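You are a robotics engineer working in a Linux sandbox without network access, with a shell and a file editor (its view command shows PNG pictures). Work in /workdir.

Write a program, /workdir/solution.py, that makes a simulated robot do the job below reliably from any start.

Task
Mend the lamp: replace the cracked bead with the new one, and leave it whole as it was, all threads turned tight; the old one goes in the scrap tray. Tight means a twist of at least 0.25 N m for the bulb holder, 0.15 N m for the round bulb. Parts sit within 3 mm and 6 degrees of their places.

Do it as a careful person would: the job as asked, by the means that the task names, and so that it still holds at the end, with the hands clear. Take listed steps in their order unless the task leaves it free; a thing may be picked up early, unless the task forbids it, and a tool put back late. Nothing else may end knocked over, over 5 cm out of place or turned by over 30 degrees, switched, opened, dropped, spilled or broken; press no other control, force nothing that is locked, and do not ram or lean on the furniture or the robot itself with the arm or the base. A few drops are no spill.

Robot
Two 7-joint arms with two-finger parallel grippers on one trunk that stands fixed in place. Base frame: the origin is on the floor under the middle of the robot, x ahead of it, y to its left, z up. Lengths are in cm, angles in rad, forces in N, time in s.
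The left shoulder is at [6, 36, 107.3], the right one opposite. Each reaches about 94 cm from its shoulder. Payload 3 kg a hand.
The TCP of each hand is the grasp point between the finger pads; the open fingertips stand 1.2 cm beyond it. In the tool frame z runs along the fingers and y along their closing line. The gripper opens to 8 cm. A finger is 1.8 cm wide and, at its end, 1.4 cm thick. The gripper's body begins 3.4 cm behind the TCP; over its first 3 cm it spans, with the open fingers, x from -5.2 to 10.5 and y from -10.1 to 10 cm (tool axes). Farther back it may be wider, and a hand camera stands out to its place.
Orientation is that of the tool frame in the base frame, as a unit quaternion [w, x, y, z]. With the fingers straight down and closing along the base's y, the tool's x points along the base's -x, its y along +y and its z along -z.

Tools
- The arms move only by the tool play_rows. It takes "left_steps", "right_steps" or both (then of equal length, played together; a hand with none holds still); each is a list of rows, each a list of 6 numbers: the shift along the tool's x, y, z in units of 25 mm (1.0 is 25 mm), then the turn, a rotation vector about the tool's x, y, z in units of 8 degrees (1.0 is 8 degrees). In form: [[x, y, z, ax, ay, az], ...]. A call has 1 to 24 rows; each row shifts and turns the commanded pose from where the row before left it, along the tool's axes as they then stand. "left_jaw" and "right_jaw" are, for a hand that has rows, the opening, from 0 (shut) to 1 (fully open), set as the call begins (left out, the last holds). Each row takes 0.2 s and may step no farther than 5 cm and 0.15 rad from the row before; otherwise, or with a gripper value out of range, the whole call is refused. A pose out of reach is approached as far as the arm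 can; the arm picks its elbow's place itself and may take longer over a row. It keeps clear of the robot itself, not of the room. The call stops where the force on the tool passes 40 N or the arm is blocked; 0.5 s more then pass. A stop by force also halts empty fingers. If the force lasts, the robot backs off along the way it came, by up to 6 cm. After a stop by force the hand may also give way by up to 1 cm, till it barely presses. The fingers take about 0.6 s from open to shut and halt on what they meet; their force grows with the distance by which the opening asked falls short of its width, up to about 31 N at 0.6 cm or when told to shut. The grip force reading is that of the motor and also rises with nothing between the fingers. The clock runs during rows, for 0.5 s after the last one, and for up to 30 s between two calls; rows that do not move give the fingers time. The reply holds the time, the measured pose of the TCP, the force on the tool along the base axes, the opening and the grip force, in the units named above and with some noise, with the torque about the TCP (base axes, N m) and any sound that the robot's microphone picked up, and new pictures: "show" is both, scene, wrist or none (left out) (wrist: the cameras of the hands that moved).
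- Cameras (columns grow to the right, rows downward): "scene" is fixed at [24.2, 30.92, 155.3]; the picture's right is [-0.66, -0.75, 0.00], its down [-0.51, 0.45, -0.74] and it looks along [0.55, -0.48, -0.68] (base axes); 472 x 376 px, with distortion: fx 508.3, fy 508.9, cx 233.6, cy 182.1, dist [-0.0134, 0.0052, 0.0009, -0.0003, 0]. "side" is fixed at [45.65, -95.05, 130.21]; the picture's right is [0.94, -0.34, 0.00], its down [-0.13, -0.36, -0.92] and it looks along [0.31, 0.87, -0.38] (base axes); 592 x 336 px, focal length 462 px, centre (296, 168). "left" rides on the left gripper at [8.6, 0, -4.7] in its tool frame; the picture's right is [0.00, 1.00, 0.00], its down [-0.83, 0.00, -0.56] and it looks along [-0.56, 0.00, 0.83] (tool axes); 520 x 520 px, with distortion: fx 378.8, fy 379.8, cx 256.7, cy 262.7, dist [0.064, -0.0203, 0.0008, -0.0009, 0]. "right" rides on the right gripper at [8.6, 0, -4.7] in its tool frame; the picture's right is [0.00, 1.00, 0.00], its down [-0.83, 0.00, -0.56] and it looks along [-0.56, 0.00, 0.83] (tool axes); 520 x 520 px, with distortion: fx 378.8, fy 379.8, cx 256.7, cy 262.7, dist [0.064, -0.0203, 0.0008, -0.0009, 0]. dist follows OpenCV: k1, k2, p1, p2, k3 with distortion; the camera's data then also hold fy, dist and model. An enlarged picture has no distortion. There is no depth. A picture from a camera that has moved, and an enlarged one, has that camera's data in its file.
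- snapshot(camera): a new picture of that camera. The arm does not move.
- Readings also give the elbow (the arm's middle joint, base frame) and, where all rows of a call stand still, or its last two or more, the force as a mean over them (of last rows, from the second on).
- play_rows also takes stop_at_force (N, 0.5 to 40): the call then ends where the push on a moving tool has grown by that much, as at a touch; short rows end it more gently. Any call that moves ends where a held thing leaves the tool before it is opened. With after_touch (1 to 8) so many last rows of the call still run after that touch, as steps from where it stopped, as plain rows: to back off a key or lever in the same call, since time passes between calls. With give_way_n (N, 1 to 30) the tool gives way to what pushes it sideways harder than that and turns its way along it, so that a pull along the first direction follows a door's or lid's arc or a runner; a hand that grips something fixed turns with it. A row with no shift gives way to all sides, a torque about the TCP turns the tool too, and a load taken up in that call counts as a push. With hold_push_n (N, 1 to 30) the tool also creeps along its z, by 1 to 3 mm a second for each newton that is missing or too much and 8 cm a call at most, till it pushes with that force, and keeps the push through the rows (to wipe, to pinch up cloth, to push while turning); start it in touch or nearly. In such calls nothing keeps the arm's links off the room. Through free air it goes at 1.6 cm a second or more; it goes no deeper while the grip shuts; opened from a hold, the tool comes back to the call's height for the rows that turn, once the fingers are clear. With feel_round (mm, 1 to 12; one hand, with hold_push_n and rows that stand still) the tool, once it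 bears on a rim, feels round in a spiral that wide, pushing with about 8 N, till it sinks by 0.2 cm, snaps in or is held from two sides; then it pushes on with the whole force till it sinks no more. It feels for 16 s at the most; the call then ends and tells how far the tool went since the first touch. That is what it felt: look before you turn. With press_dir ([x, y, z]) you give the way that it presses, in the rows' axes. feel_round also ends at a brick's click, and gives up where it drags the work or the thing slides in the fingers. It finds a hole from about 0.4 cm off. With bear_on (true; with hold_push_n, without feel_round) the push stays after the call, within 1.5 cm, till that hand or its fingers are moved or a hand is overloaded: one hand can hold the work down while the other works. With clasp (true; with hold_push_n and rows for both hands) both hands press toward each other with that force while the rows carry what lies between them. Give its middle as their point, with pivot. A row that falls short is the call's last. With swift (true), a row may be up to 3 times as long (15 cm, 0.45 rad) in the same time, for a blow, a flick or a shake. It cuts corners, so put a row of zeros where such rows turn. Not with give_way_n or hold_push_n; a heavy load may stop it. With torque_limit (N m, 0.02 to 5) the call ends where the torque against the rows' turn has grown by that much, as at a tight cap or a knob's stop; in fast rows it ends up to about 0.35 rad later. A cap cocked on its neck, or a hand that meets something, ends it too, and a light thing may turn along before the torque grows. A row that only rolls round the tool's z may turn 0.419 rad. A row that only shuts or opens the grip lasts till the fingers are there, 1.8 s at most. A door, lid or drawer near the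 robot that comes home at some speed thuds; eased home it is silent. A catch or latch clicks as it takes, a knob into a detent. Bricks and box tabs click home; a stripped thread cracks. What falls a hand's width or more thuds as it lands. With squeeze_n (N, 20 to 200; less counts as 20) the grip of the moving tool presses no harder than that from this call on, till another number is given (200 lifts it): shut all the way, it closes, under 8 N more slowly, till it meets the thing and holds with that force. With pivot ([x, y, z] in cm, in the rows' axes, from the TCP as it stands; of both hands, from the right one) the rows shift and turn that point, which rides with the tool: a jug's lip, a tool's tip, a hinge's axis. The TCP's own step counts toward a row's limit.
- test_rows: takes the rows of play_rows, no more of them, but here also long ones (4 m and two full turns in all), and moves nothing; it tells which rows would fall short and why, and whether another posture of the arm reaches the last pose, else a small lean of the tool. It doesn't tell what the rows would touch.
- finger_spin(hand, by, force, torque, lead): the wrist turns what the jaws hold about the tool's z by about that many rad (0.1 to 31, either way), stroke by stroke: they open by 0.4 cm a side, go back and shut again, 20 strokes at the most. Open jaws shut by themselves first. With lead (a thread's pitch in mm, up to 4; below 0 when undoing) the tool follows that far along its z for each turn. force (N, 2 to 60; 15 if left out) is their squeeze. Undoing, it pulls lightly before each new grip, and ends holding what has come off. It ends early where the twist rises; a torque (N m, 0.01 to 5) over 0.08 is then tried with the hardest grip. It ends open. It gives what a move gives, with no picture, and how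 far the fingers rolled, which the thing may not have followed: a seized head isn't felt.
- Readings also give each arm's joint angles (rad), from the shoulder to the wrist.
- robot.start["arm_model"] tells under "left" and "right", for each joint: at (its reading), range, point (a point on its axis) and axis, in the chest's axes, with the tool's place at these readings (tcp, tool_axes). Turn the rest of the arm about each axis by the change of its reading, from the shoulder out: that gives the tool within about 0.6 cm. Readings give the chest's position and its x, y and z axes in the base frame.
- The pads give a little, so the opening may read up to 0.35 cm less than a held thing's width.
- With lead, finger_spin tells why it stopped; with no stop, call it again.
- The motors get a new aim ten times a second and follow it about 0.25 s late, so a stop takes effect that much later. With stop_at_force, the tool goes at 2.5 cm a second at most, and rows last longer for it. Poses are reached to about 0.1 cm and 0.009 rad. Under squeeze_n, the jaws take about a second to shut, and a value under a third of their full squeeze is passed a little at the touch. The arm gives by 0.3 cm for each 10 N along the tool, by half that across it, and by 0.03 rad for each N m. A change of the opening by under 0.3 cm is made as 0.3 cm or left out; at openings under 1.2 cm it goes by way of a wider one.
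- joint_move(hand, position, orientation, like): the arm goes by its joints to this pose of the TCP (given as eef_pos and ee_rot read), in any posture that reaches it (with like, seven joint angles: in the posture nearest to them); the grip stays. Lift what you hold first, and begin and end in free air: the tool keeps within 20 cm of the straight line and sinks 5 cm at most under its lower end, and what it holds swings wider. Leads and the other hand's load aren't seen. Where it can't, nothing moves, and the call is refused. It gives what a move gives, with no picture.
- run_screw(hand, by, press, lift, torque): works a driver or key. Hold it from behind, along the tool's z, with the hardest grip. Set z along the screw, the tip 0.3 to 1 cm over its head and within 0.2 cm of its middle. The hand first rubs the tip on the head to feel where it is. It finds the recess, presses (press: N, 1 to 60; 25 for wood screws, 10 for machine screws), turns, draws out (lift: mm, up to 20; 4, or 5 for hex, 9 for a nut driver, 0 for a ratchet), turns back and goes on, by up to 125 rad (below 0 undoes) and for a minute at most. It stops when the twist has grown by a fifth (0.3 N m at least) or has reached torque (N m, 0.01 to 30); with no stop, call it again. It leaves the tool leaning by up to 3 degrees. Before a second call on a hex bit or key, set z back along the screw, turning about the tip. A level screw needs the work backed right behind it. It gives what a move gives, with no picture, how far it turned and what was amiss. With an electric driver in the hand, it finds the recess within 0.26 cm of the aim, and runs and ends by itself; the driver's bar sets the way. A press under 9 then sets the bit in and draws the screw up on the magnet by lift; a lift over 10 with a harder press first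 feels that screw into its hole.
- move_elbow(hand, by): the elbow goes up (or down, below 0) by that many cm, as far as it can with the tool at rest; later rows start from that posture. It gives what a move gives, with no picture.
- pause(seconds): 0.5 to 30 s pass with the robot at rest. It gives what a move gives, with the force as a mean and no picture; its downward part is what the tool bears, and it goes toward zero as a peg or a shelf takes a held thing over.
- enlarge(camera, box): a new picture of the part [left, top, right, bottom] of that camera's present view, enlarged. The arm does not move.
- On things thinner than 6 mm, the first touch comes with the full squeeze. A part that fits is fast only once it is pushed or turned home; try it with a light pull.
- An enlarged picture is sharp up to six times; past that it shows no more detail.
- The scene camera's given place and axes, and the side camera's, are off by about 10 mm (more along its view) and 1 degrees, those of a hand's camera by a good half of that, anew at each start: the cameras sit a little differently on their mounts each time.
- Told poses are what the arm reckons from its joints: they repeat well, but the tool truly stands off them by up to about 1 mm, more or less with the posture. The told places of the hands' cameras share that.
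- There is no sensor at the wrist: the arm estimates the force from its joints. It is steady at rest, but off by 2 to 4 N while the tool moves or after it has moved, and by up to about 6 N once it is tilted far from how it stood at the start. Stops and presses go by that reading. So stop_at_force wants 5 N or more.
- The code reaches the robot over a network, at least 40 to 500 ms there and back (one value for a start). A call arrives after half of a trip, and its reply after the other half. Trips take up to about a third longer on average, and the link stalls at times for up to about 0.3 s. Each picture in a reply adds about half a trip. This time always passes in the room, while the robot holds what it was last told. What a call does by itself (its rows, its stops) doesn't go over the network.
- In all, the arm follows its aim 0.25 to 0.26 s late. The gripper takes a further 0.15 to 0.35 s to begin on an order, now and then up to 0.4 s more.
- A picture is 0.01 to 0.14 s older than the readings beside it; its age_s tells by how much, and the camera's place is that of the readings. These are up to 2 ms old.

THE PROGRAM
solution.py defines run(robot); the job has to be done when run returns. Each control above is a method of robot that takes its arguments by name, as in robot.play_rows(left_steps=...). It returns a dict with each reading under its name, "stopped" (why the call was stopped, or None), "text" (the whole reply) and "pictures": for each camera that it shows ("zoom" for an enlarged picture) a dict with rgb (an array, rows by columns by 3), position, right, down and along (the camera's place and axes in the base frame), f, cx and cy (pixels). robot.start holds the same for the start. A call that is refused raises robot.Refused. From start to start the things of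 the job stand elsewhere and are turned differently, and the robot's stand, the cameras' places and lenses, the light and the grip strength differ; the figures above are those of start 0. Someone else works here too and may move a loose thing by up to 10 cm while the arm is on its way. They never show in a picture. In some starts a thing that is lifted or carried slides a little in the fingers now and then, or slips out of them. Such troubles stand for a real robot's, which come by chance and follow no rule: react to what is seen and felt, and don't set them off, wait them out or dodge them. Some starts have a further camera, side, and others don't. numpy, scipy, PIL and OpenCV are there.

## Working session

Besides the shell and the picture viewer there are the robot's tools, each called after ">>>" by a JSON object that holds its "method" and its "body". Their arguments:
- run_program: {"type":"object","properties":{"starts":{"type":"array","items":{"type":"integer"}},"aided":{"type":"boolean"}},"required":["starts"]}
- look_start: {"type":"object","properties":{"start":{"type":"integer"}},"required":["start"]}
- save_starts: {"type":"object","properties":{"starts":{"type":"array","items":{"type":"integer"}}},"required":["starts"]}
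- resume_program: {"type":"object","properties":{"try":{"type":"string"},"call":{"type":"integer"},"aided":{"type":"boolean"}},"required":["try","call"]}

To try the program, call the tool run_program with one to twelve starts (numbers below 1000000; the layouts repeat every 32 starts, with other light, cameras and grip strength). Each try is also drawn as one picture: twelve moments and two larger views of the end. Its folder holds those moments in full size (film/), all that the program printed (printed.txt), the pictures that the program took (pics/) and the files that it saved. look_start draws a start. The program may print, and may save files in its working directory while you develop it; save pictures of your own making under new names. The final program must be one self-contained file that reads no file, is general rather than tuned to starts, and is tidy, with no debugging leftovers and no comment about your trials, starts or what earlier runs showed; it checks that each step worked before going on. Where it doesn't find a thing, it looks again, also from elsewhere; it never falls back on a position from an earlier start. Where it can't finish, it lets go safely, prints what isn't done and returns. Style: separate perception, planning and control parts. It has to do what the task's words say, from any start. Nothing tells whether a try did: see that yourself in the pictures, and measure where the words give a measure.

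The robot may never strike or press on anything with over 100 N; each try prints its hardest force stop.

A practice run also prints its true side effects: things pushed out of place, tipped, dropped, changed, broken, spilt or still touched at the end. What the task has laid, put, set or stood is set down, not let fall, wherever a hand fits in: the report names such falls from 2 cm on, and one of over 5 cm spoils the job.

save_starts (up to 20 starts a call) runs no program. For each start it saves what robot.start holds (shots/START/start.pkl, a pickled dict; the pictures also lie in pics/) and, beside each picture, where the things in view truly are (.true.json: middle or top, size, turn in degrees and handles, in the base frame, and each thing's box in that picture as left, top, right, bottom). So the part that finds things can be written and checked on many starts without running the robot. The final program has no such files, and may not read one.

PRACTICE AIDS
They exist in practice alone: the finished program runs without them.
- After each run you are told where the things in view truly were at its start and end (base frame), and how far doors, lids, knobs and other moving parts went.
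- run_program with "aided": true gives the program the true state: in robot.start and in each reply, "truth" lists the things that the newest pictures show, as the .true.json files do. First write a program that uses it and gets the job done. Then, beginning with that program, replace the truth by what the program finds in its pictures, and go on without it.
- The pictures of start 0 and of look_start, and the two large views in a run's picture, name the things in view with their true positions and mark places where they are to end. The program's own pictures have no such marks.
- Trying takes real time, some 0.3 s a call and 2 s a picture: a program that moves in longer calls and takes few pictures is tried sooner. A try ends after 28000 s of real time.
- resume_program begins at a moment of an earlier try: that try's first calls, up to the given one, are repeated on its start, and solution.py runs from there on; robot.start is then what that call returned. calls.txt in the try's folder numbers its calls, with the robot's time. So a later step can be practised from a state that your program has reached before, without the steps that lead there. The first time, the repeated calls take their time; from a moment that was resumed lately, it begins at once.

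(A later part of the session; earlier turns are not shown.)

>>> {"method": "run_program", "body": {"starts": [2027,2028,2029,2030,2031,2032,2033,2034,2035,2036,2037,2038], "aided": false}}

```text
start 2027: the program ran to its end; ended at 656 s after 404 calls; force stops 0; side effects: none; picture: runs/040_start2027/film.png
truly, at the start (base frame, cm): marble lamp foot middle [63.5, -15.5, 80.5], turned -122.0 degrees; orange bead middle [63.4, -15.4, 77.9], turned -122.0 degrees; brass ring middle [63.4, -15.4, 80.1], turned -122.0 degrees; new bead middle [78.0, 3.7, 75.7], turned -45.0 degrees; brass ring middle [63.4, -15.4, 84.5], turned -122.0 degrees; black collar middle [63.4, -15.4, 85.6], turned -122.0 degrees; green enamel shade middle [63.4, -15.4, 89.1], turned -122.0 degrees; bulb holder middle [63.4, -15.4, 87.9], turned -122.0 degrees; round bulb middle [63.4, -15.4, 91.5], turned -122.0 degrees; cracked bead middle [63.4, -15.4, 82.3], turned -122.0 degrees; scrap top [79.7, -8.6, 74.4], turned 99.0 degrees; drying tea towel middle [63.9, 44.8, 118.6], its own corners [[64.4, 33.9, 106.8], [64.6, 55.9, 108.5], [63.3, 54.8, 107.4], [63.7, 32.9, 109.3]], 6% lying open; drying tea towel middle [72.0, 44.1, 95.2], its own corners [[73.3, 31.8, 85.4], [73.2, 54.2, 85.2], [71.4, 55.7, 84.1], [71.3, 33.3, 83.9]], 5% lying open
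truly, at the end (base frame, cm): marble lamp foot middle [64.0, -15.7, 80.5], turned -123.0 degrees; orange bead middle [63.9, -15.6, 77.9], turned -123.0 degrees; brass ring middle [63.9, -15.6, 80.1], turned -123.0 degrees; new bead middle [63.9, -15.6, 82.3], turned -70.0 degrees; brass ring middle [63.9, -15.6, 84.5], turned -128.0 degrees; black collar middle [63.8, -15.6, 85.6], turned -125.0 degrees; green enamel shade middle [63.9, -15.6, 89.1], turned 133.0 degrees; bulb holder middle [63.8, -15.6, 87.9], turned 139.0 degrees; round bulb middle [63.8, -15.6, 91.5], turned 139.0 degrees; cracked bead middle [81.4, -9.5, 76.1], turned -106.0 degrees; scrap top [79.7, -8.6, 74.4], turned 99.0 degrees; drying tea towel middle [63.9, 44.8, 118.6], its own corners [[64.4, 33.9, 106.8], [64.6, 55.9, 108.5], [63.3, 54.8, 107.4], [63.7, 32.9, 109.3]], 6% lying open; drying tea towel middle [72.0, 44.1, 95.2], its own corners [[73.3, 31.8, 85.4], [73.2, 54.2, 85.2], [71.4, 55.7, 84.1], [71.3, 33.3, 83.9]], 5% lying open
The lamp is mended, tight to 0.50 N m, and the cracked bead is in the scrap tray.

start 2028: the program ran to its end; ended at 786 s after 450 calls; force stops 0; side effects: none; picture: runs/040_start2028/film.png
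truly, at the start (base frame, cm): marble lamp foot middle [76.5, -7.1, 80.5], turned -91.0 degrees; orange bead middle [76.3, -7.1, 77.9], turned -91.0 degrees; brass ring middle [76.3, -7.1, 80.1], turned -91.0 degrees; new bead middle [65.0, 10.9, 75.7], turned -110.0 degrees; brass ring middle [76.3, -7.1, 84.5], turned -91.0 degrees; black collar middle [76.3, -7.1, 85.6], turned -91.0 degrees; green enamel shade middle [76.3, -7.1, 89.1], turned -91.0 degrees; bulb holder middle [76.3, -7.1, 87.9], turned -91.0 degrees; round bulb middle [76.3, -7.1, 91.5], turned -91.0 degrees; cracked bead middle [76.3, -7.1, 82.3], turned -91.0 degrees; scrap top [78.3, 6.4, 74.4], turned 84.0 degrees; silver valve middle [80.2, -39.7, 79.1], turned -90.0 degrees; drying tea towel middle [63.9, 49.8, 118.6], its own corners [[64.4, 38.9, 106.8], [64.6, 60.9, 108.5], [63.3, 59.8, 107.4], [63.7, 37.9, 109.3]], 6% lying open; silver valve middle [80.2, -46.3, 79.1], turned -90.0 degrees; orange valve middle [87.4, -36.4, 79.1], turned -90.0 degrees; bulb stand middle [80.0, -18.0, 75.0], turned -90.0 degrees
truly, at the end (base frame, cm): marble lamp foot middle [76.5, -6.8, 80.5], turned -88.0 degrees; orange bead middle [76.4, -6.8, 77.9], turned -88.0 degrees; brass ring middle [76.3, -6.8, 80.1], turned -89.0 degrees; new bead middle [76.4, -6.9, 82.3], turned -163.0 degrees; brass ring middle [76.4, -6.8, 84.5], turned -89.0 degrees; black collar middle [76.4, -6.8, 85.6], turned -89.0 degrees; green enamel shade middle [76.3, -6.8, 89.1], turned 58.0 degrees; bulb holder middle [76.3, -6.8, 87.9], turned 65.0 degrees; round bulb middle [76.3, -6.8, 91.5], turned 65.0 degrees; cracked bead middle [78.1, 6.0, 76.6], turned 149.0 degrees; scrap top [78.3, 6.4, 74.4], turned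 84.0 degrees; drying tea towel middle [63.9, 49.8, 118.6], its own corners [[64.4, 38.9, 106.8], [64.6, 60.9, 108.5], [63.3, 59.8, 107.4], [63.7, 37.9, 109.3]], 6% lying open; drying tea towel middle [72.0, 49.1, 95.2], its own corners [[73.3, 36.8, 85.4], [73.2, 59.2, 85.2], [71.4, 60.7, 84.1], [71.3, 38.3, 83.9]], 5% lying open
The lamp is mended, tight to 0.47 N m, and the cracked bead is in the scrap tray.

start 2029: the program ran to its end; ended at 773 s after 454 calls; force stops 0; side effects: none; picture: runs/040_start2029/film.png
truly, at the start (base frame, cm): marble lamp foot middle [71.0, -17.4, 80.5], turned -80.0 degrees; orange bead middle [70.8, -17.4, 77.9], turned -80.0 degrees; brass ring middle [70.8, -17.4, 80.1], turned -80.0 degrees; new bead middle [71.8, -4.9, 75.7], turned -137.0 degrees; brass ring middle [70.8, -17.4, 84.5], turned -80.0 degrees; black collar middle [70.8, -17.4, 85.6], turned -80.0 degrees; green enamel shade middle [70.8, -17.4, 89.1], turned -80.0 degrees; bulb holder middle [70.8, -17.4, 87.9], turned -80.0 degrees; round bulb middle [70.8, -17.4, 91.5], turned -80.0 degrees; cracked bead middle [70.8, -17.4, 82.3], turned -80.0 degrees; scrap top [84.3, -13.3, 74.4], turned -95.0 degrees
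truly, at the end (base frame, cm): marble lamp foot middle [71.4, -17.8, 80.5], turned -81.0 degrees; orange bead middle [71.3, -17.9, 77.9], turned -81.0 degrees; brass ring middle [71.3, -17.8, 80.1], turned -82.0 degrees; new bead middle [71.3, -17.8, 82.3], turned -154.0 degrees; brass ring middle [71.3, -17.8, 84.5], turned -82.0 degrees; black collar middle [71.3, -17.8, 85.6], turned -82.0 degrees; green enamel shade middle [71.3, -17.9, 89.1], turned 166.0 degrees; bulb holder middle [71.2, -17.9, 87.9], turned 172.0 degrees; round bulb middle [71.2, -17.9, 91.5], turned 172.0 degrees; cracked bead middle [84.0, -12.8, 76.1], turned -45.0 degrees; scrap top [84.3, -13.3, 74.4], turned -95.0 degrees; drying tea towel middle [68.9, 34.8, 118.6], its own corners [[69.4, 23.9, 106.8], [69.6, 45.9, 108.5], [68.3, 44.8, 107.4], [68.7, 22.9, 109.3]], 6% lying open
The lamp is mended, tight to 0.57 N m, and the cracked bead is in the scrap tray.

start 2030: the program ran to its end; ended at 637 s after 407 calls; force stops 0; side effects: none; picture: runs/040_start2030/film.png
truly, at the start (base frame, cm): marble lamp foot middle [65.3, -13.0, 80.5], turned -93.0 degrees; orange bead middle [65.1, -13.0, 77.9], turned -93.0 degrees; brass ring middle [65.1, -13.0, 80.1], turned -93.0 degrees; new bead middle [83.2, -24.6, 75.7], turned -174.0 degrees; brass ring middle [65.1, -13.0, 84.5], turned -93.0 degrees; black collar middle [65.1, -13.0, 85.6], turned -93.0 degrees; green enamel shade middle [65.1, -13.0, 89.1], turned -93.0 degrees; bulb holder middle [65.1, -13.0, 87.9], turned -93.0 degrees; round bulb middle [65.1, -13.0, 91.5], turned -93.0 degrees; cracked bead middle [65.1, -13.0, 82.3], turned -93.0 degrees; scrap top [81.2, -14.3, 74.4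], turned -112.0 degrees; drying tea towel middle [63.9, 34.8, 118.6], its own corners [[64.4, 23.9, 106.8], [64.6, 45.9, 108.5], [63.3, 44.8, 107.4], [63.7, 22.9, 109.3]], 6% lying open
truly, at the end (base frame, cm): marble lamp foot middle [65.8, -12.5, 80.5], turned -97.0 degrees; orange bead middle [65.6, -12.5, 77.9], turned -97.0 degrees; brass ring middle [65.7, -12.5, 80.1], turned -98.0 degrees; new bead middle [65.7, -12.5, 82.3], turned 172.0 degrees; brass ring middle [65.7, -12.5, 84.5], turned -93.0 degrees; black collar middle [65.7, -12.5, 85.6], turned -95.0 degrees; green enamel shade middle [65.7, -12.5, 89.1], turned 157.0 degrees; bulb holder middle [65.6, -12.5, 87.9], turned 161.0 degrees; round bulb middle [65.6, -12.5, 91.5], turned 161.0 degrees; cracked bead middle [82.5, -14.0, 76.1], turned -40.0 degrees; scrap top [81.3, -14.4, 74.4], turned -112.0 degrees; drying tea towel middle [63.9, 34.8, 118.6], its own corners [[64.4, 23.9, 106.8], [64.6, 45.9, 108.5], [63.3, 44.8, 107.4], [63.7, 22.9, 109.3]], 6% lying open; drying tea towel middle [72.0, 34.1, 95.2], its own corners [[73.3, 21.8, 85.4], [73.2, 44.2, 85.2], [71.4, 45.7, 84.1], [71.3, 23.3, 83.9]], 5% lying open
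The lamp is mended, tight to 0.54 N m, and the cracked bead is in the scrap tray.

start 2031: the program ran to its end; ended at 912 s after 464 calls; force stops 0; side effects: none; picture: runs/040_start2031/film.png
truly, at the start (base frame, cm): marble lamp foot middle [69.7, -12.3, 80.5], turned -69.0 degrees; orange bead middle [69.5, -12.4, 77.9], turned -69.0 degrees; brass ring middle [69.5, -12.4, 80.1], turned -69.0 degrees; new bead middle [85.7, -2.4, 75.7], turned -162.0 degrees; brass ring middle [69.5, -12.4, 84.5], turned -69.0 degrees; black collar middle [69.5, -12.4, 85.6], turned -69.0 degrees; green enamel shade middle [69.5, -12.4, 89.1], turned -69.0 degrees; bulb holder middle [69.5, -12.4, 87.9], turned -69.0 degrees; round bulb middle [69.5, -12.4, 91.5], turned -69.0 degrees; cracked bead middle [69.5, -12.4, 82.3], turned -69.0 degrees; scrap top [69.0, 3.8, 74.4], turned 103.0 degrees; drying tea towel middle [68.9, 44.8, 118.6], its own corners [[69.4, 33.9, 106.8], [69.6, 55.9, 108.5], [68.3, 54.8, 107.4], [68.7, 32.9, 109.3]], 6% lying open; drying tea towel middle [77.0, 44.1, 95.2], its own corners [[78.3, 31.8, 85.4], [78.2, 54.2, 85.2], [76.4, 55.7, 84.1], [76.3, 33.3, 83.9]], 5% lying open; scrap tray middle [69.0, 3.8, 75.1], turned 103.0 degrees
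truly, at the end (base frame, cm): marble lamp foot middle [69.8, -12.5, 80.5], turned -71.0 degrees; orange bead middle [69.6, -12.6, 77.9], turned -71.0 degrees; brass ring middle [69.7, -12.6, 80.1], turned -72.0 degrees; new bead middle [69.7, -12.6, 82.3], turned -56.0 degrees; brass ring middle [69.7, -12.6, 84.5], turned -65.0 degrees; black collar middle [69.7, -12.6, 85.6], turned -73.0 degrees; green enamel shade middle [69.7, -12.7, 89.1], turned 177.0 degrees; bulb holder middle [69.6, -12.6, 87.9], turned -177.0 degrees; round bulb middle [69.6, -12.6, 91.5], turned -177.0 degrees; cracked bead middle [70.1, 4.6, 76.1], turned 61.0 degrees; scrap top [69.0, 3.8, 74.4], turned 103.0 degrees; drying tea towel middle [68.9, 44.8, 118.6], its own corners [[69.4, 33.9, 106.8], [69.6, 55.9, 108.5], [68.3, 54.8, 107.4], [68.7, 32.9, 109.3]], 6% lying open; drying tea towel middle [77.0, 44.1, 95.2], its own corners [[78.3, 31.8, 85.4], [78.2, 54.2, 85.2], [76.4, 55.7, 84.1], [76.3, 33.3, 83.9]], 5% lying open
The lamp is mended, tight to 0.53 N m, and the cracked bead is in the scrap tray.

start 2032: the program ran to its end; ended at 803 s after 485 calls; force stops 0; side effects: none; picture: runs/040_start2032/film.png
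truly, at the start (base frame, cm): marble lamp foot middle [77.4, -5.3, 80.5], turned -88.0 degrees; orange bead middle [77.2, -5.3, 77.9], turned -88.0 degrees; brass ring middle [77.2, -5.3, 80.1], turned -88.0 degrees; new bead middle [75.6, 9.4, 75.7], turned 139.0 degrees; brass ring middle [77.2, -5.3, 84.5], turned -88.0 degrees; black collar middle [77.2, -5.3, 85.6], turned -88.0 degrees; green enamel shade middle [77.2, -5.3, 89.1], turned -88.0 degrees; bulb holder middle [77.2, -5.3, 87.9], turned -88.0 degrees; round bulb middle [77.2, -5.3, 91.5], turned -88.0 degrees; cracked bead middle [77.2, -5.3, 82.3], turned -88.0 degrees; scrap top [86.7, 9.4, 74.4], turned 7.0 degrees; drying tea towel middle [68.9, 49.8, 118.6], its own corners [[69.4, 38.9, 106.8], [69.6, 60.9, 108.5], [68.3, 59.8, 107.4], [68.7, 37.9, 109.3]], 6% lying open
truly, at the end (base frame, cm): marble lamp foot middle [77.2, -5.4, 80.5], turned -91.0 degrees; orange bead middle [77.0, -5.4, 77.9], turned -91.0 degrees; brass ring middle [77.0, -5.4, 80.1], turned -92.0 degrees; new bead middle [77.0, -5.5, 82.3], turned -162.0 degrees; brass ring middle [77.0, -5.4, 84.5], turned -88.0 degrees; black collar middle [77.0, -5.4, 85.6], turned -90.0 degrees; green enamel shade middle [77.0, -5.5, 89.1], turned 163.0 degrees; bulb holder middle [77.0, -5.4, 87.9], turned 173.0 degrees; round bulb middle [77.0, -5.4, 91.5], turned 173.0 degrees; cracked bead middle [86.7, 10.6, 76.1], turned -3.0 degrees; scrap top [86.3, 9.8, 74.4], turned 6.0 degrees; drying tea towel middle [68.9, 49.8, 118.6], its own corners [[69.4, 38.9, 106.8], [69.6, 60.9, 108.5], [68.3, 59.8, 107.4], [68.7, 37.9, 109.3]], 6% lying open
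The lamp is mended, tight to 0.48 N m, and the cracked bead is in the scrap tray.

start 2033: the program ran to its end; ended at 667 s after 428 calls; force stops 0; side effects: none; picture: runs/040_start2033/film.png
truly, at the start (base frame, cm): marble lamp foot middle [68.3, -15.2, 80.5], turned -69.0 degrees; orange bead middle [68.1, -15.3, 77.9], turned -69.0 degrees; brass ring middle [68.1, -15.3, 80.1], turned -69.0 degrees; new bead middle [68.4, 0.2, 75.7], turned 160.0 degrees; brass ring middle [68.1, -15.3, 84.5], turned -69.0 degrees; black collar middle [68.1, -15.3, 85.6], turned -69.0 degrees; green enamel shade middle [68.1, -15.3, 89.1], turned -69.0 degrees; bulb holder middle [68.1, -15.3, 87.9], turned -69.0 degrees; round bulb middle [68.1, -15.3, 91.5], turned -69.0 degrees; cracked bead middle [68.1, -15.3, 82.3], turned -69.0 degrees; scrap top [82.8, -7.7, 74.4], turned -93.0 degrees; drying tea towel middle [63.9, 39.8, 118.6], its own corners [[64.4, 28.9, 106.8], [64.6, 50.9, 108.5], [63.3, 49.8, 107.4], [63.7, 27.9, 109.3]], 6% lying open; drying tea towel middle [72.0, 39.1, 95.2], its own corners [[73.3, 26.8, 85.4], [73.2, 49.2, 85.2], [71.4, 50.7, 84.1], [71.3, 28.3, 83.9]], 5% lying open
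truly, at the end (base frame, cm): marble lamp foot middle [68.1, -15.6, 80.5], turned -71.0 degrees; orange bead middle [67.9, -15.7, 77.9], turned -72.0 degrees; brass ring middle [67.8, -15.7, 80.1], turned -72.0 degrees; new bead middle [67.8, -15.7, 82.3], turned 89.0 degrees; brass ring middle [67.8, -15.7, 84.5], turned -44.0 degrees; black collar middle [67.9, -15.7, 85.6], turned -43.0 degrees; green enamel shade middle [67.9, -15.6, 89.1], turned -175.0 degrees; bulb holder middle [67.9, -15.7, 87.9], turned -166.0 degrees; round bulb middle [67.9, -15.7, 91.5], turned -166.0 degrees; cracked bead middle [84.2, -8.5, 76.1], turned -69.0 degrees; scrap top [82.8, -7.8, 74.4], turned -93.0 degrees; drying tea towel middle [63.9, 39.8, 118.6], its own corners [[64.4, 28.9, 106.8], [64.6, 50.9, 108.5], [63.3, 49.8, 107.4], [63.7, 27.9, 109.3]], 6% lying open; drying tea towel middle [72.0, 39.1, 95.2], its own corners [[73.3, 26.8, 85.4], [73.2, 49.2, 85.2], [71.4, 50.7, 84.1], [71.3, 28.3, 83.9]], 5% lying open
The lamp is mended, tight to 0.59 N m, and the cracked bead is in the scrap tray.

start 2034: the program ran to its end; ended at 780 s after 447 calls; force stops 0; side effects: none; picture: runs/040_start2034/film.png
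truly, at the start (base frame, cm): marble lamp foot middle [70.4, -21.1, 80.5], turned -99.0 degrees; orange bead middle [70.2, -21.0, 77.9], turned -99.0 degrees; brass ring middle [70.2, -21.0, 80.1], turned -99.0 degrees; new bead middle [71.4, -4.4, 75.7], turned -36.0 degrees; brass ring middle [70.2, -21.0, 84.5], turned -99.0 degrees; black collar middle [70.2, -21.0, 85.6], turned -99.0 degrees; green enamel shade middle [70.2, -21.0, 89.1], turned -99.0 degrees; bulb holder middle [70.2, -21.0, 87.9], turned -99.0 degrees; round bulb middle [70.2, -21.0, 91.5], turned -99.0 degrees; cracked bead middle [70.2, -21.0, 82.3], turned -99.0 degrees; scrap top [88.5, -13.2, 74.4], turned 144.0 degrees
truly, at the end (base frame, cm): marble lamp foot middle [70.0, -21.2, 80.5], turned -106.0 degrees; orange bead middle [69.7, -21.2, 77.9], turned -107.0 degrees; brass ring middle [69.8, -21.2, 80.1], turned -107.0 degrees; new bead middle [69.8, -21.1, 82.3], turned -110.0 degrees; brass ring middle [69.8, -21.2, 84.5], turned -50.0 degrees; black collar middle [69.8, -21.2, 85.6], turned -106.0 degrees; green enamel shade middle [69.8, -21.2, 89.1], turned 143.0 degrees; bulb holder middle [69.8, -21.2, 87.9], turned 153.0 degrees; round bulb middle [69.8, -21.2, 91.5], turned 153.0 degrees; cracked bead middle [86.7, -13.8, 76.1], turned 142.0 degrees; scrap top [88.4, -13.5, 74.4], turned 144.0 degrees; drying tea towel middle [68.9, 34.8, 118.6], its own corners [[69.4, 23.9, 106.8], [69.6, 45.9, 108.5], [68.3, 44.8, 107.4], [68.7, 22.9, 109.3]], 6% lying open
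The lamp is mended, tight to 0.60 N m, and the cracked bead is in the scrap tray.

start 2035: the program ran to its end; ended at 722 s after 455 calls; force stops 0; side effects: none; picture: runs/040_start2035/film.png
truly, at the start (base frame, cm): marble lamp foot middle [75.6, -8.0, 80.5], turned -93.0 degrees; orange bead middle [75.4, -8.0, 77.9], turned -93.0 degrees; brass ring middle [75.4, -8.0, 80.1], turned -93.0 degrees; new bead middle [59.9, 12.3, 75.7], turned 86.0 degrees; brass ring middle [75.4, -8.0, 84.5], turned -93.0 degrees; black collar middle [75.4, -8.0, 85.6], turned -93.0 degrees; green enamel shade middle [75.4, -8.0, 89.1], turned -93.0 degrees; bulb holder middle [75.4, -8.0, 87.9], turned -93.0 degrees; round bulb middle [75.4, -8.0, 91.5], turned -93.0 degrees; cracked bead middle [75.4, -8.0, 82.3], turned -93.0 degrees; scrap top [76.6, 7.6, 74.4], turned 7.0 degrees; drying tea towel middle [63.9, 49.8, 118.6], its own corners [[64.4, 38.9, 106.8], [64.6, 60.9, 108.5], [63.3, 59.8, 107.4], [63.7, 37.9, 109.3]], 6% lying open; silver valve middle [80.2, -39.7, 79.1], turned -90.0 degrees
truly, at the end (base frame, cm): marble lamp foot middle [75.8, -7.3, 80.5], turned -94.0 degrees; orange bead middle [75.7, -7.3, 77.9], turned -94.0 degrees; brass ring middle [75.7, -7.3, 80.1], turned -95.0 degrees; new bead middle [75.6, -7.2, 82.3], turned -108.0 degrees; brass ring middle [75.7, -7.2, 84.5], turned -93.0 degrees; black collar middle [75.7, -7.2, 85.6], turned -95.0 degrees; green enamel shade middle [75.7, -7.3, 89.1], turned 145.0 degrees; bulb holder middle [75.6, -7.3, 87.9], turned 153.0 degrees; round bulb middle [75.6, -7.3, 91.5], turned 153.0 degrees; cracked bead middle [75.5, 8.6, 76.1], turned -91.0 degrees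; scrap top [76.6, 7.6, 74.4], turned 7.0 degrees; drying tea towel middle [63.9, 49.8, 118.6], its own corners [[64.4, 38.9, 106.8], [64.6, 60.9, 108.5], [63.3, 59.8, 107.4], [63.7, 37.9, 109.3]], 6% lying open; drying tea towel middle [72.0, 49.1, 95.2], its own corners [[73.3, 36.8, 85.4], [73.2, 59.2, 85.2], [71.4, 60.7, 84.1], [71.3, 38.3, 83.9]], 5% lying open
Trouble with putting the new bead on: the new bead slipped out of the fingers.
The lamp is mended, tight to 0.64 N m, and the cracked bead is in the scrap tray.

start 2036: the program ran to its end; ended at 826 s after 473 calls; force stops 0; side effects: none; picture: runs/040_start2036/film.png
truly, at the start (base frame, cm): marble lamp foot middle [67.2, -1.1, 80.5], turned -58.0 degrees; orange bead middle [67.0, -1.2, 77.9], turned -58.0 degrees; brass ring middle [67.0, -1.2, 80.1], turned -58.0 degrees; new bead middle [81.1, 14.7, 75.7], turned -180.0 degrees; brass ring middle [67.0, -1.2, 84.5], turned -58.0 degrees; black collar middle [67.0, -1.2, 85.6], turned -58.0 degrees; green enamel shade middle [67.0, -1.2, 89.1], turned -58.0 degrees; bulb holder middle [67.0, -1.2, 87.9], turned -58.0 degrees; round bulb middle [67.0, -1.2, 91.5], turned -58.0 degrees; cracked bead middle [67.0, -1.2, 82.3], turned -58.0 degrees; scrap top [83.2, 1.9, 74.4], turned -97.0 degrees; drying tea towel middle [63.9, 54.8, 118.6], its own corners [[64.4, 43.9, 106.8], [64.6, 65.9, 108.5], [63.3, 64.8, 107.4], [63.7, 42.9, 109.3]], 6% lying open
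truly, at the end (base frame, cm): marble lamp foot middle [67.3, -0.9, 80.5], turned -59.0 degrees; orange bead middle [67.1, -1.0, 77.9], turned -59.0 degrees; brass ring middle [67.1, -1.0, 80.1], turned -60.0 degrees; new bead middle [67.2, -1.0, 82.3], turned 99.0 degrees; brass ring middle [67.2, -1.0, 84.5], turned -60.0 degrees; black collar middle [67.2, -1.0, 85.6], turned -60.0 degrees; green enamel shade middle [67.1, -1.0, 89.1], turned -172.0 degrees; bulb holder middle [67.1, -1.0, 87.9], turned -167.0 degrees; round bulb middle [67.1, -1.0, 91.5], turned -167.0 degrees; cracked bead middle [81.9, 1.2, 76.1], turned -140.0 degrees; scrap top [83.1, 2.0, 74.4], turned -97.0 degrees; drying tea towel middle [63.9, 54.8, 118.6], its own corners [[64.4, 43.9, 106.8], [64.6, 65.9, 108.5], [63.3, 64.8, 107.4], [63.7, 42.9, 109.3]], 6% lying open; drying tea towel middle [72.0, 54.1, 95.2], its own corners [[73.3, 41.8, 85.4], [73.2, 64.2, 85.2], [71.4, 65.7, 84.1], [71.3, 43.3, 83.9]], 5% lying open
The lamp is mended, tight to 0.54 N m, and the cracked bead is in the scrap tray.

start 2037: the program ran to its end; ended at 727 s after 462 calls; force stops 0; side effects: none; picture: runs/040_start2037/film.png
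truly, at the start (base frame, cm): marble lamp foot middle [71.6, -23.1, 80.5], turned -113.0 degrees; orange bead middle [71.5, -23.0, 77.9], turned -113.0 degrees; brass ring middle [71.5, -23.0, 80.1], turned -113.0 degrees; new bead middle [67.9, -0.1, 75.7], turned -159.0 degrees; brass ring middle [71.5, -23.0, 84.5], turned -113.0 degrees; black collar middle [71.5, -23.0, 85.6], turned -113.0 degrees; green enamel shade middle [71.5, -23.0, 89.1], turned -113.0 degrees; bulb holder middle [71.5, -23.0, 87.9], turned -113.0 degrees; round bulb middle [71.5, -23.0, 91.5], turned -113.0 degrees; cracked bead middle [71.5, -23.0, 82.3], turned -113.0 degrees; scrap top [86.6, -7.9, 74.4], turned 11.0 degrees; drying tea towel middle [68.9, 39.8, 118.6], its own corners [[69.4, 28.9, 106.8], [69.6, 50.9, 108.5], [68.3, 49.8, 107.4], [68.7, 27.9, 109.3]], 6% lying open
truly, at the end (base frame, cm): marble lamp foot middle [71.3, -22.9, 80.5], turned -118.0 degrees; orange bead middle [71.2, -22.8, 77.9], turned -118.0 degrees; brass ring middle [71.1, -22.7, 80.1], turned -118.0 degrees; new bead middle [71.2, -22.7, 82.3], turned 167.0 degrees; brass ring middle [71.2, -22.7, 84.5], turned -118.0 degrees; black collar middle [71.2, -22.7, 85.6], turned -118.0 degrees; green enamel shade middle [71.1, -22.7, 89.1], turned 131.0 degrees; bulb holder middle [71.2, -22.8, 87.9], turned 138.0 degrees; round bulb middle [71.2, -22.8, 91.5], turned 138.0 degrees; cracked bead middle [86.2, -7.1, 76.1], turned -49.0 degrees; scrap top [86.6, -7.9, 74.4], turned 11.0 degrees; drying tea towel middle [68.9, 39.8, 118.6], its own corners [[69.4, 28.9, 106.8], [69.6, 50.9, 108.5], [68.3, 49.8, 107.4], [68.7, 27.9, 109.3]], 6% lying open
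The lamp is mended, tight to 0.53 N m, and the cracked bead is in the scrap tray.

start 2038: the program ran to its end; ended at 822 s after 450 calls; force stops 0; side effects: none; picture: runs/040_start2038/film.png
truly, at the start (base frame, cm): marble lamp foot middle [72.3, -4.3, 80.5], turned -87.0 degrees; orange bead middle [72.1, -4.4, 77.9], turned -87.0 degrees; brass ring middle [72.1, -4.4, 80.1], turned -87.0 degrees; new bead middle [67.0, 9.9, 75.7], turned 175.0 degrees; brass ring middle [72.1, -4.4, 84.5], turned -87.0 degrees; black collar middle [72.1, -4.4, 85.6], turned -87.0 degrees; green enamel shade middle [72.1, -4.4, 89.1], turned -87.0 degrees; bulb holder middle [72.1, -4.4, 87.9], turned -87.0 degrees; round bulb middle [72.1, -4.4, 91.5], turned -87.0 degrees; cracked bead middle [72.1, -4.4, 82.3], turned -87.0 degrees; scrap top [88.2, 0.6, 74.4], turned 15.0 degrees; drying tea towel middle [68.9, 49.8, 118.6], its own corners [[69.4, 38.9, 106.8], [69.6, 60.9, 108.5], [68.3, 59.8, 107.4], [68.7, 37.9, 109.3]], 6% lying open
truly, at the end (base frame, cm): marble lamp foot middle [72.5, -4.4, 80.5], turned -88.0 degrees; orange bead middle [72.3, -4.4, 77.9], turned -88.0 degrees; brass ring middle [72.3, -4.4, 80.1], turned -88.0 degrees; new bead middle [72.3, -4.4, 82.3], turned 150.0 degrees; brass ring middle [72.3, -4.4, 84.5], turned -87.0 degrees; black collar middle [72.3, -4.4, 85.6], turned -87.0 degrees; green enamel shade middle [72.3, -4.5, 89.1], turned 165.0 degrees; bulb holder middle [72.3, -4.4, 87.9], turned 172.0 degrees; round bulb middle [72.3, -4.4, 91.5], turned 172.0 degrees; cracked bead middle [88.4, -0.2, 76.1], turned -30.0 degrees; scrap top [88.0, 0.6, 74.4], turned 14.0 degrees; drying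 tea towel middle [68.9, 49.8, 118.6], its own corners [[69.4, 38.9, 106.8], [69.6, 60.9, 108.5], [68.3, 59.8, 107.4], [68.7, 37.9, 109.3]], 6% lying open
The lamp is mended, tight to 0.52 N m, and the cracked bead is in the scrap tray.
```

View /workdir/runs/040_start2028/film.png

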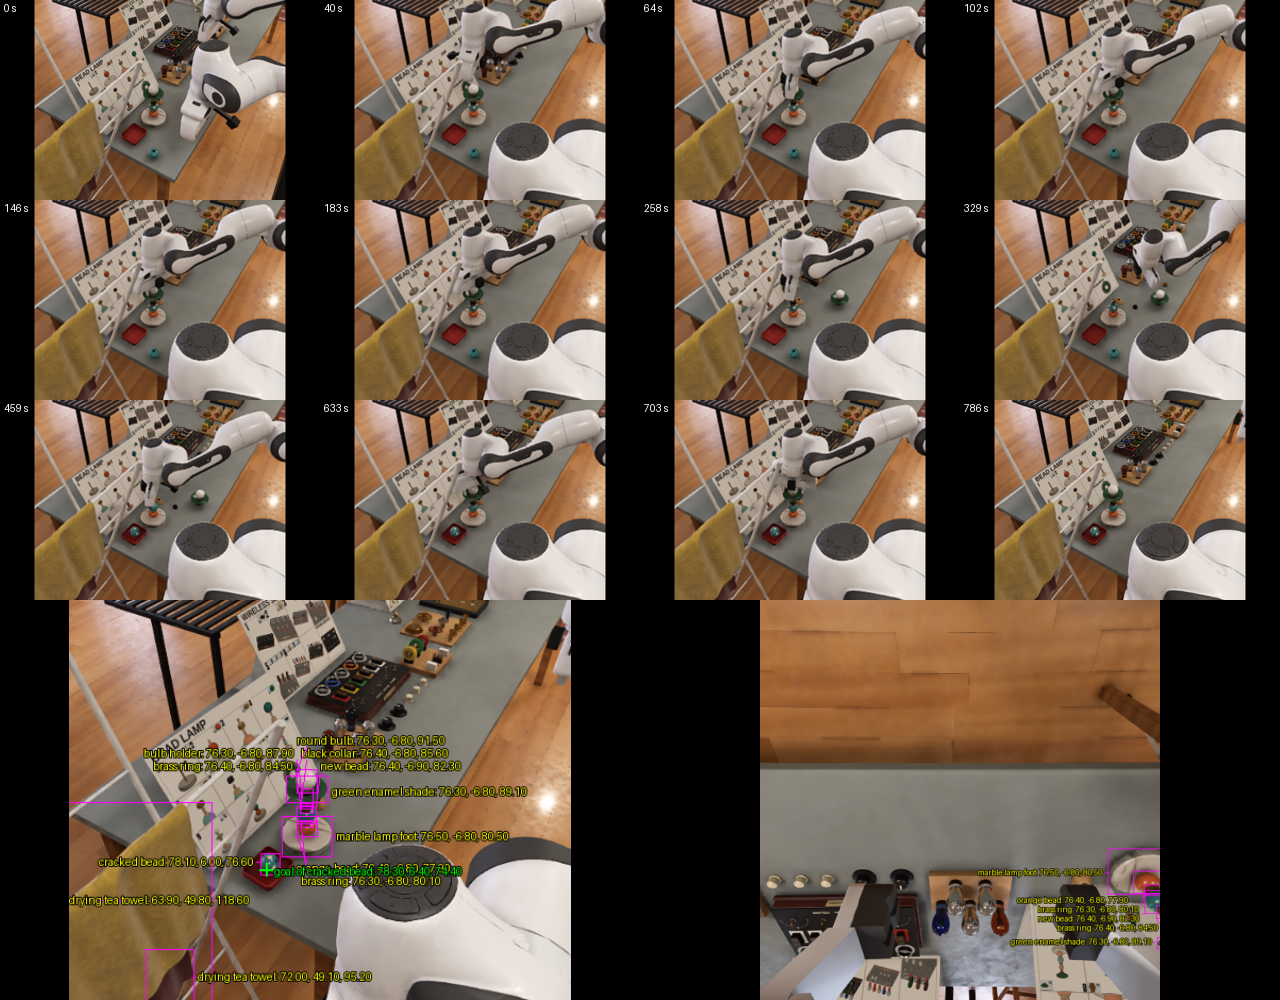

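```bash
cd /workdir; ls runs/040_start2028/pics | grep png | tr '\n' ' '; ls runs/040_start2028/film; grep -n "right_jaw\": 0.65\|right_jaw=0.65\|0\.65" runs/040_start2028/calls.txt | cut -c1-160 | head -5
```

```text
000_left.png 000_right.png 000_scene.png 000_side.png 003_right.png 006_right.png 009_right.png 011_right.png 014_right.png 017_right.png 020_right.png 023_right.png 025_right.png 030_right.png 039_right.png 053_right.png 072_right.png 088_right.png 103_right.png 117_right.png 131_right.png 144_right.png 156_right.png 161_right.png 168_right.png 172_right.png 180_right.png 183_right.png 189_right.png 192_right.png 200_right.png 203_right.png 209_right.png 213_right.png 222_right.png 225_right.png 232_right.png 235_right.png 244_right.png 246_right.png 256_right.png 259_right.png 269_right.png 271_right.png 297_right.png 299_right.png 307_right.png 310_right.png 318_right.png 320_right.png 329_right.png 331_right.png 342_right.png 345_right.png 352_right.png 363_right.png 375_right.png 387_right.png 399_right.png 411_right.png 422_right.png 435_right.png 445_right.png 487_right.png 498_right.png 00_0s.png
01_40s.png
02_64s.png
03_102s.png
04_146s.png
05_183s.png
06_258s.png
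07_329s.png
08_459s.png
09_633s.png
10_703s.png
11_786s.png
```

```bash
cd /workdir; python - <<'E'
from PIL import Image
ims=[Image.open(f'runs/040_start2028/pics/{n}_right.png') for n in (225,232,235)]
W=Image.new('RGB',(1560,520))
for k,i in enumerate(ims): W.paste(i,(520*k,0))
W.save('/tmp/bead2028.png')
E
```

```text
(no output)
```

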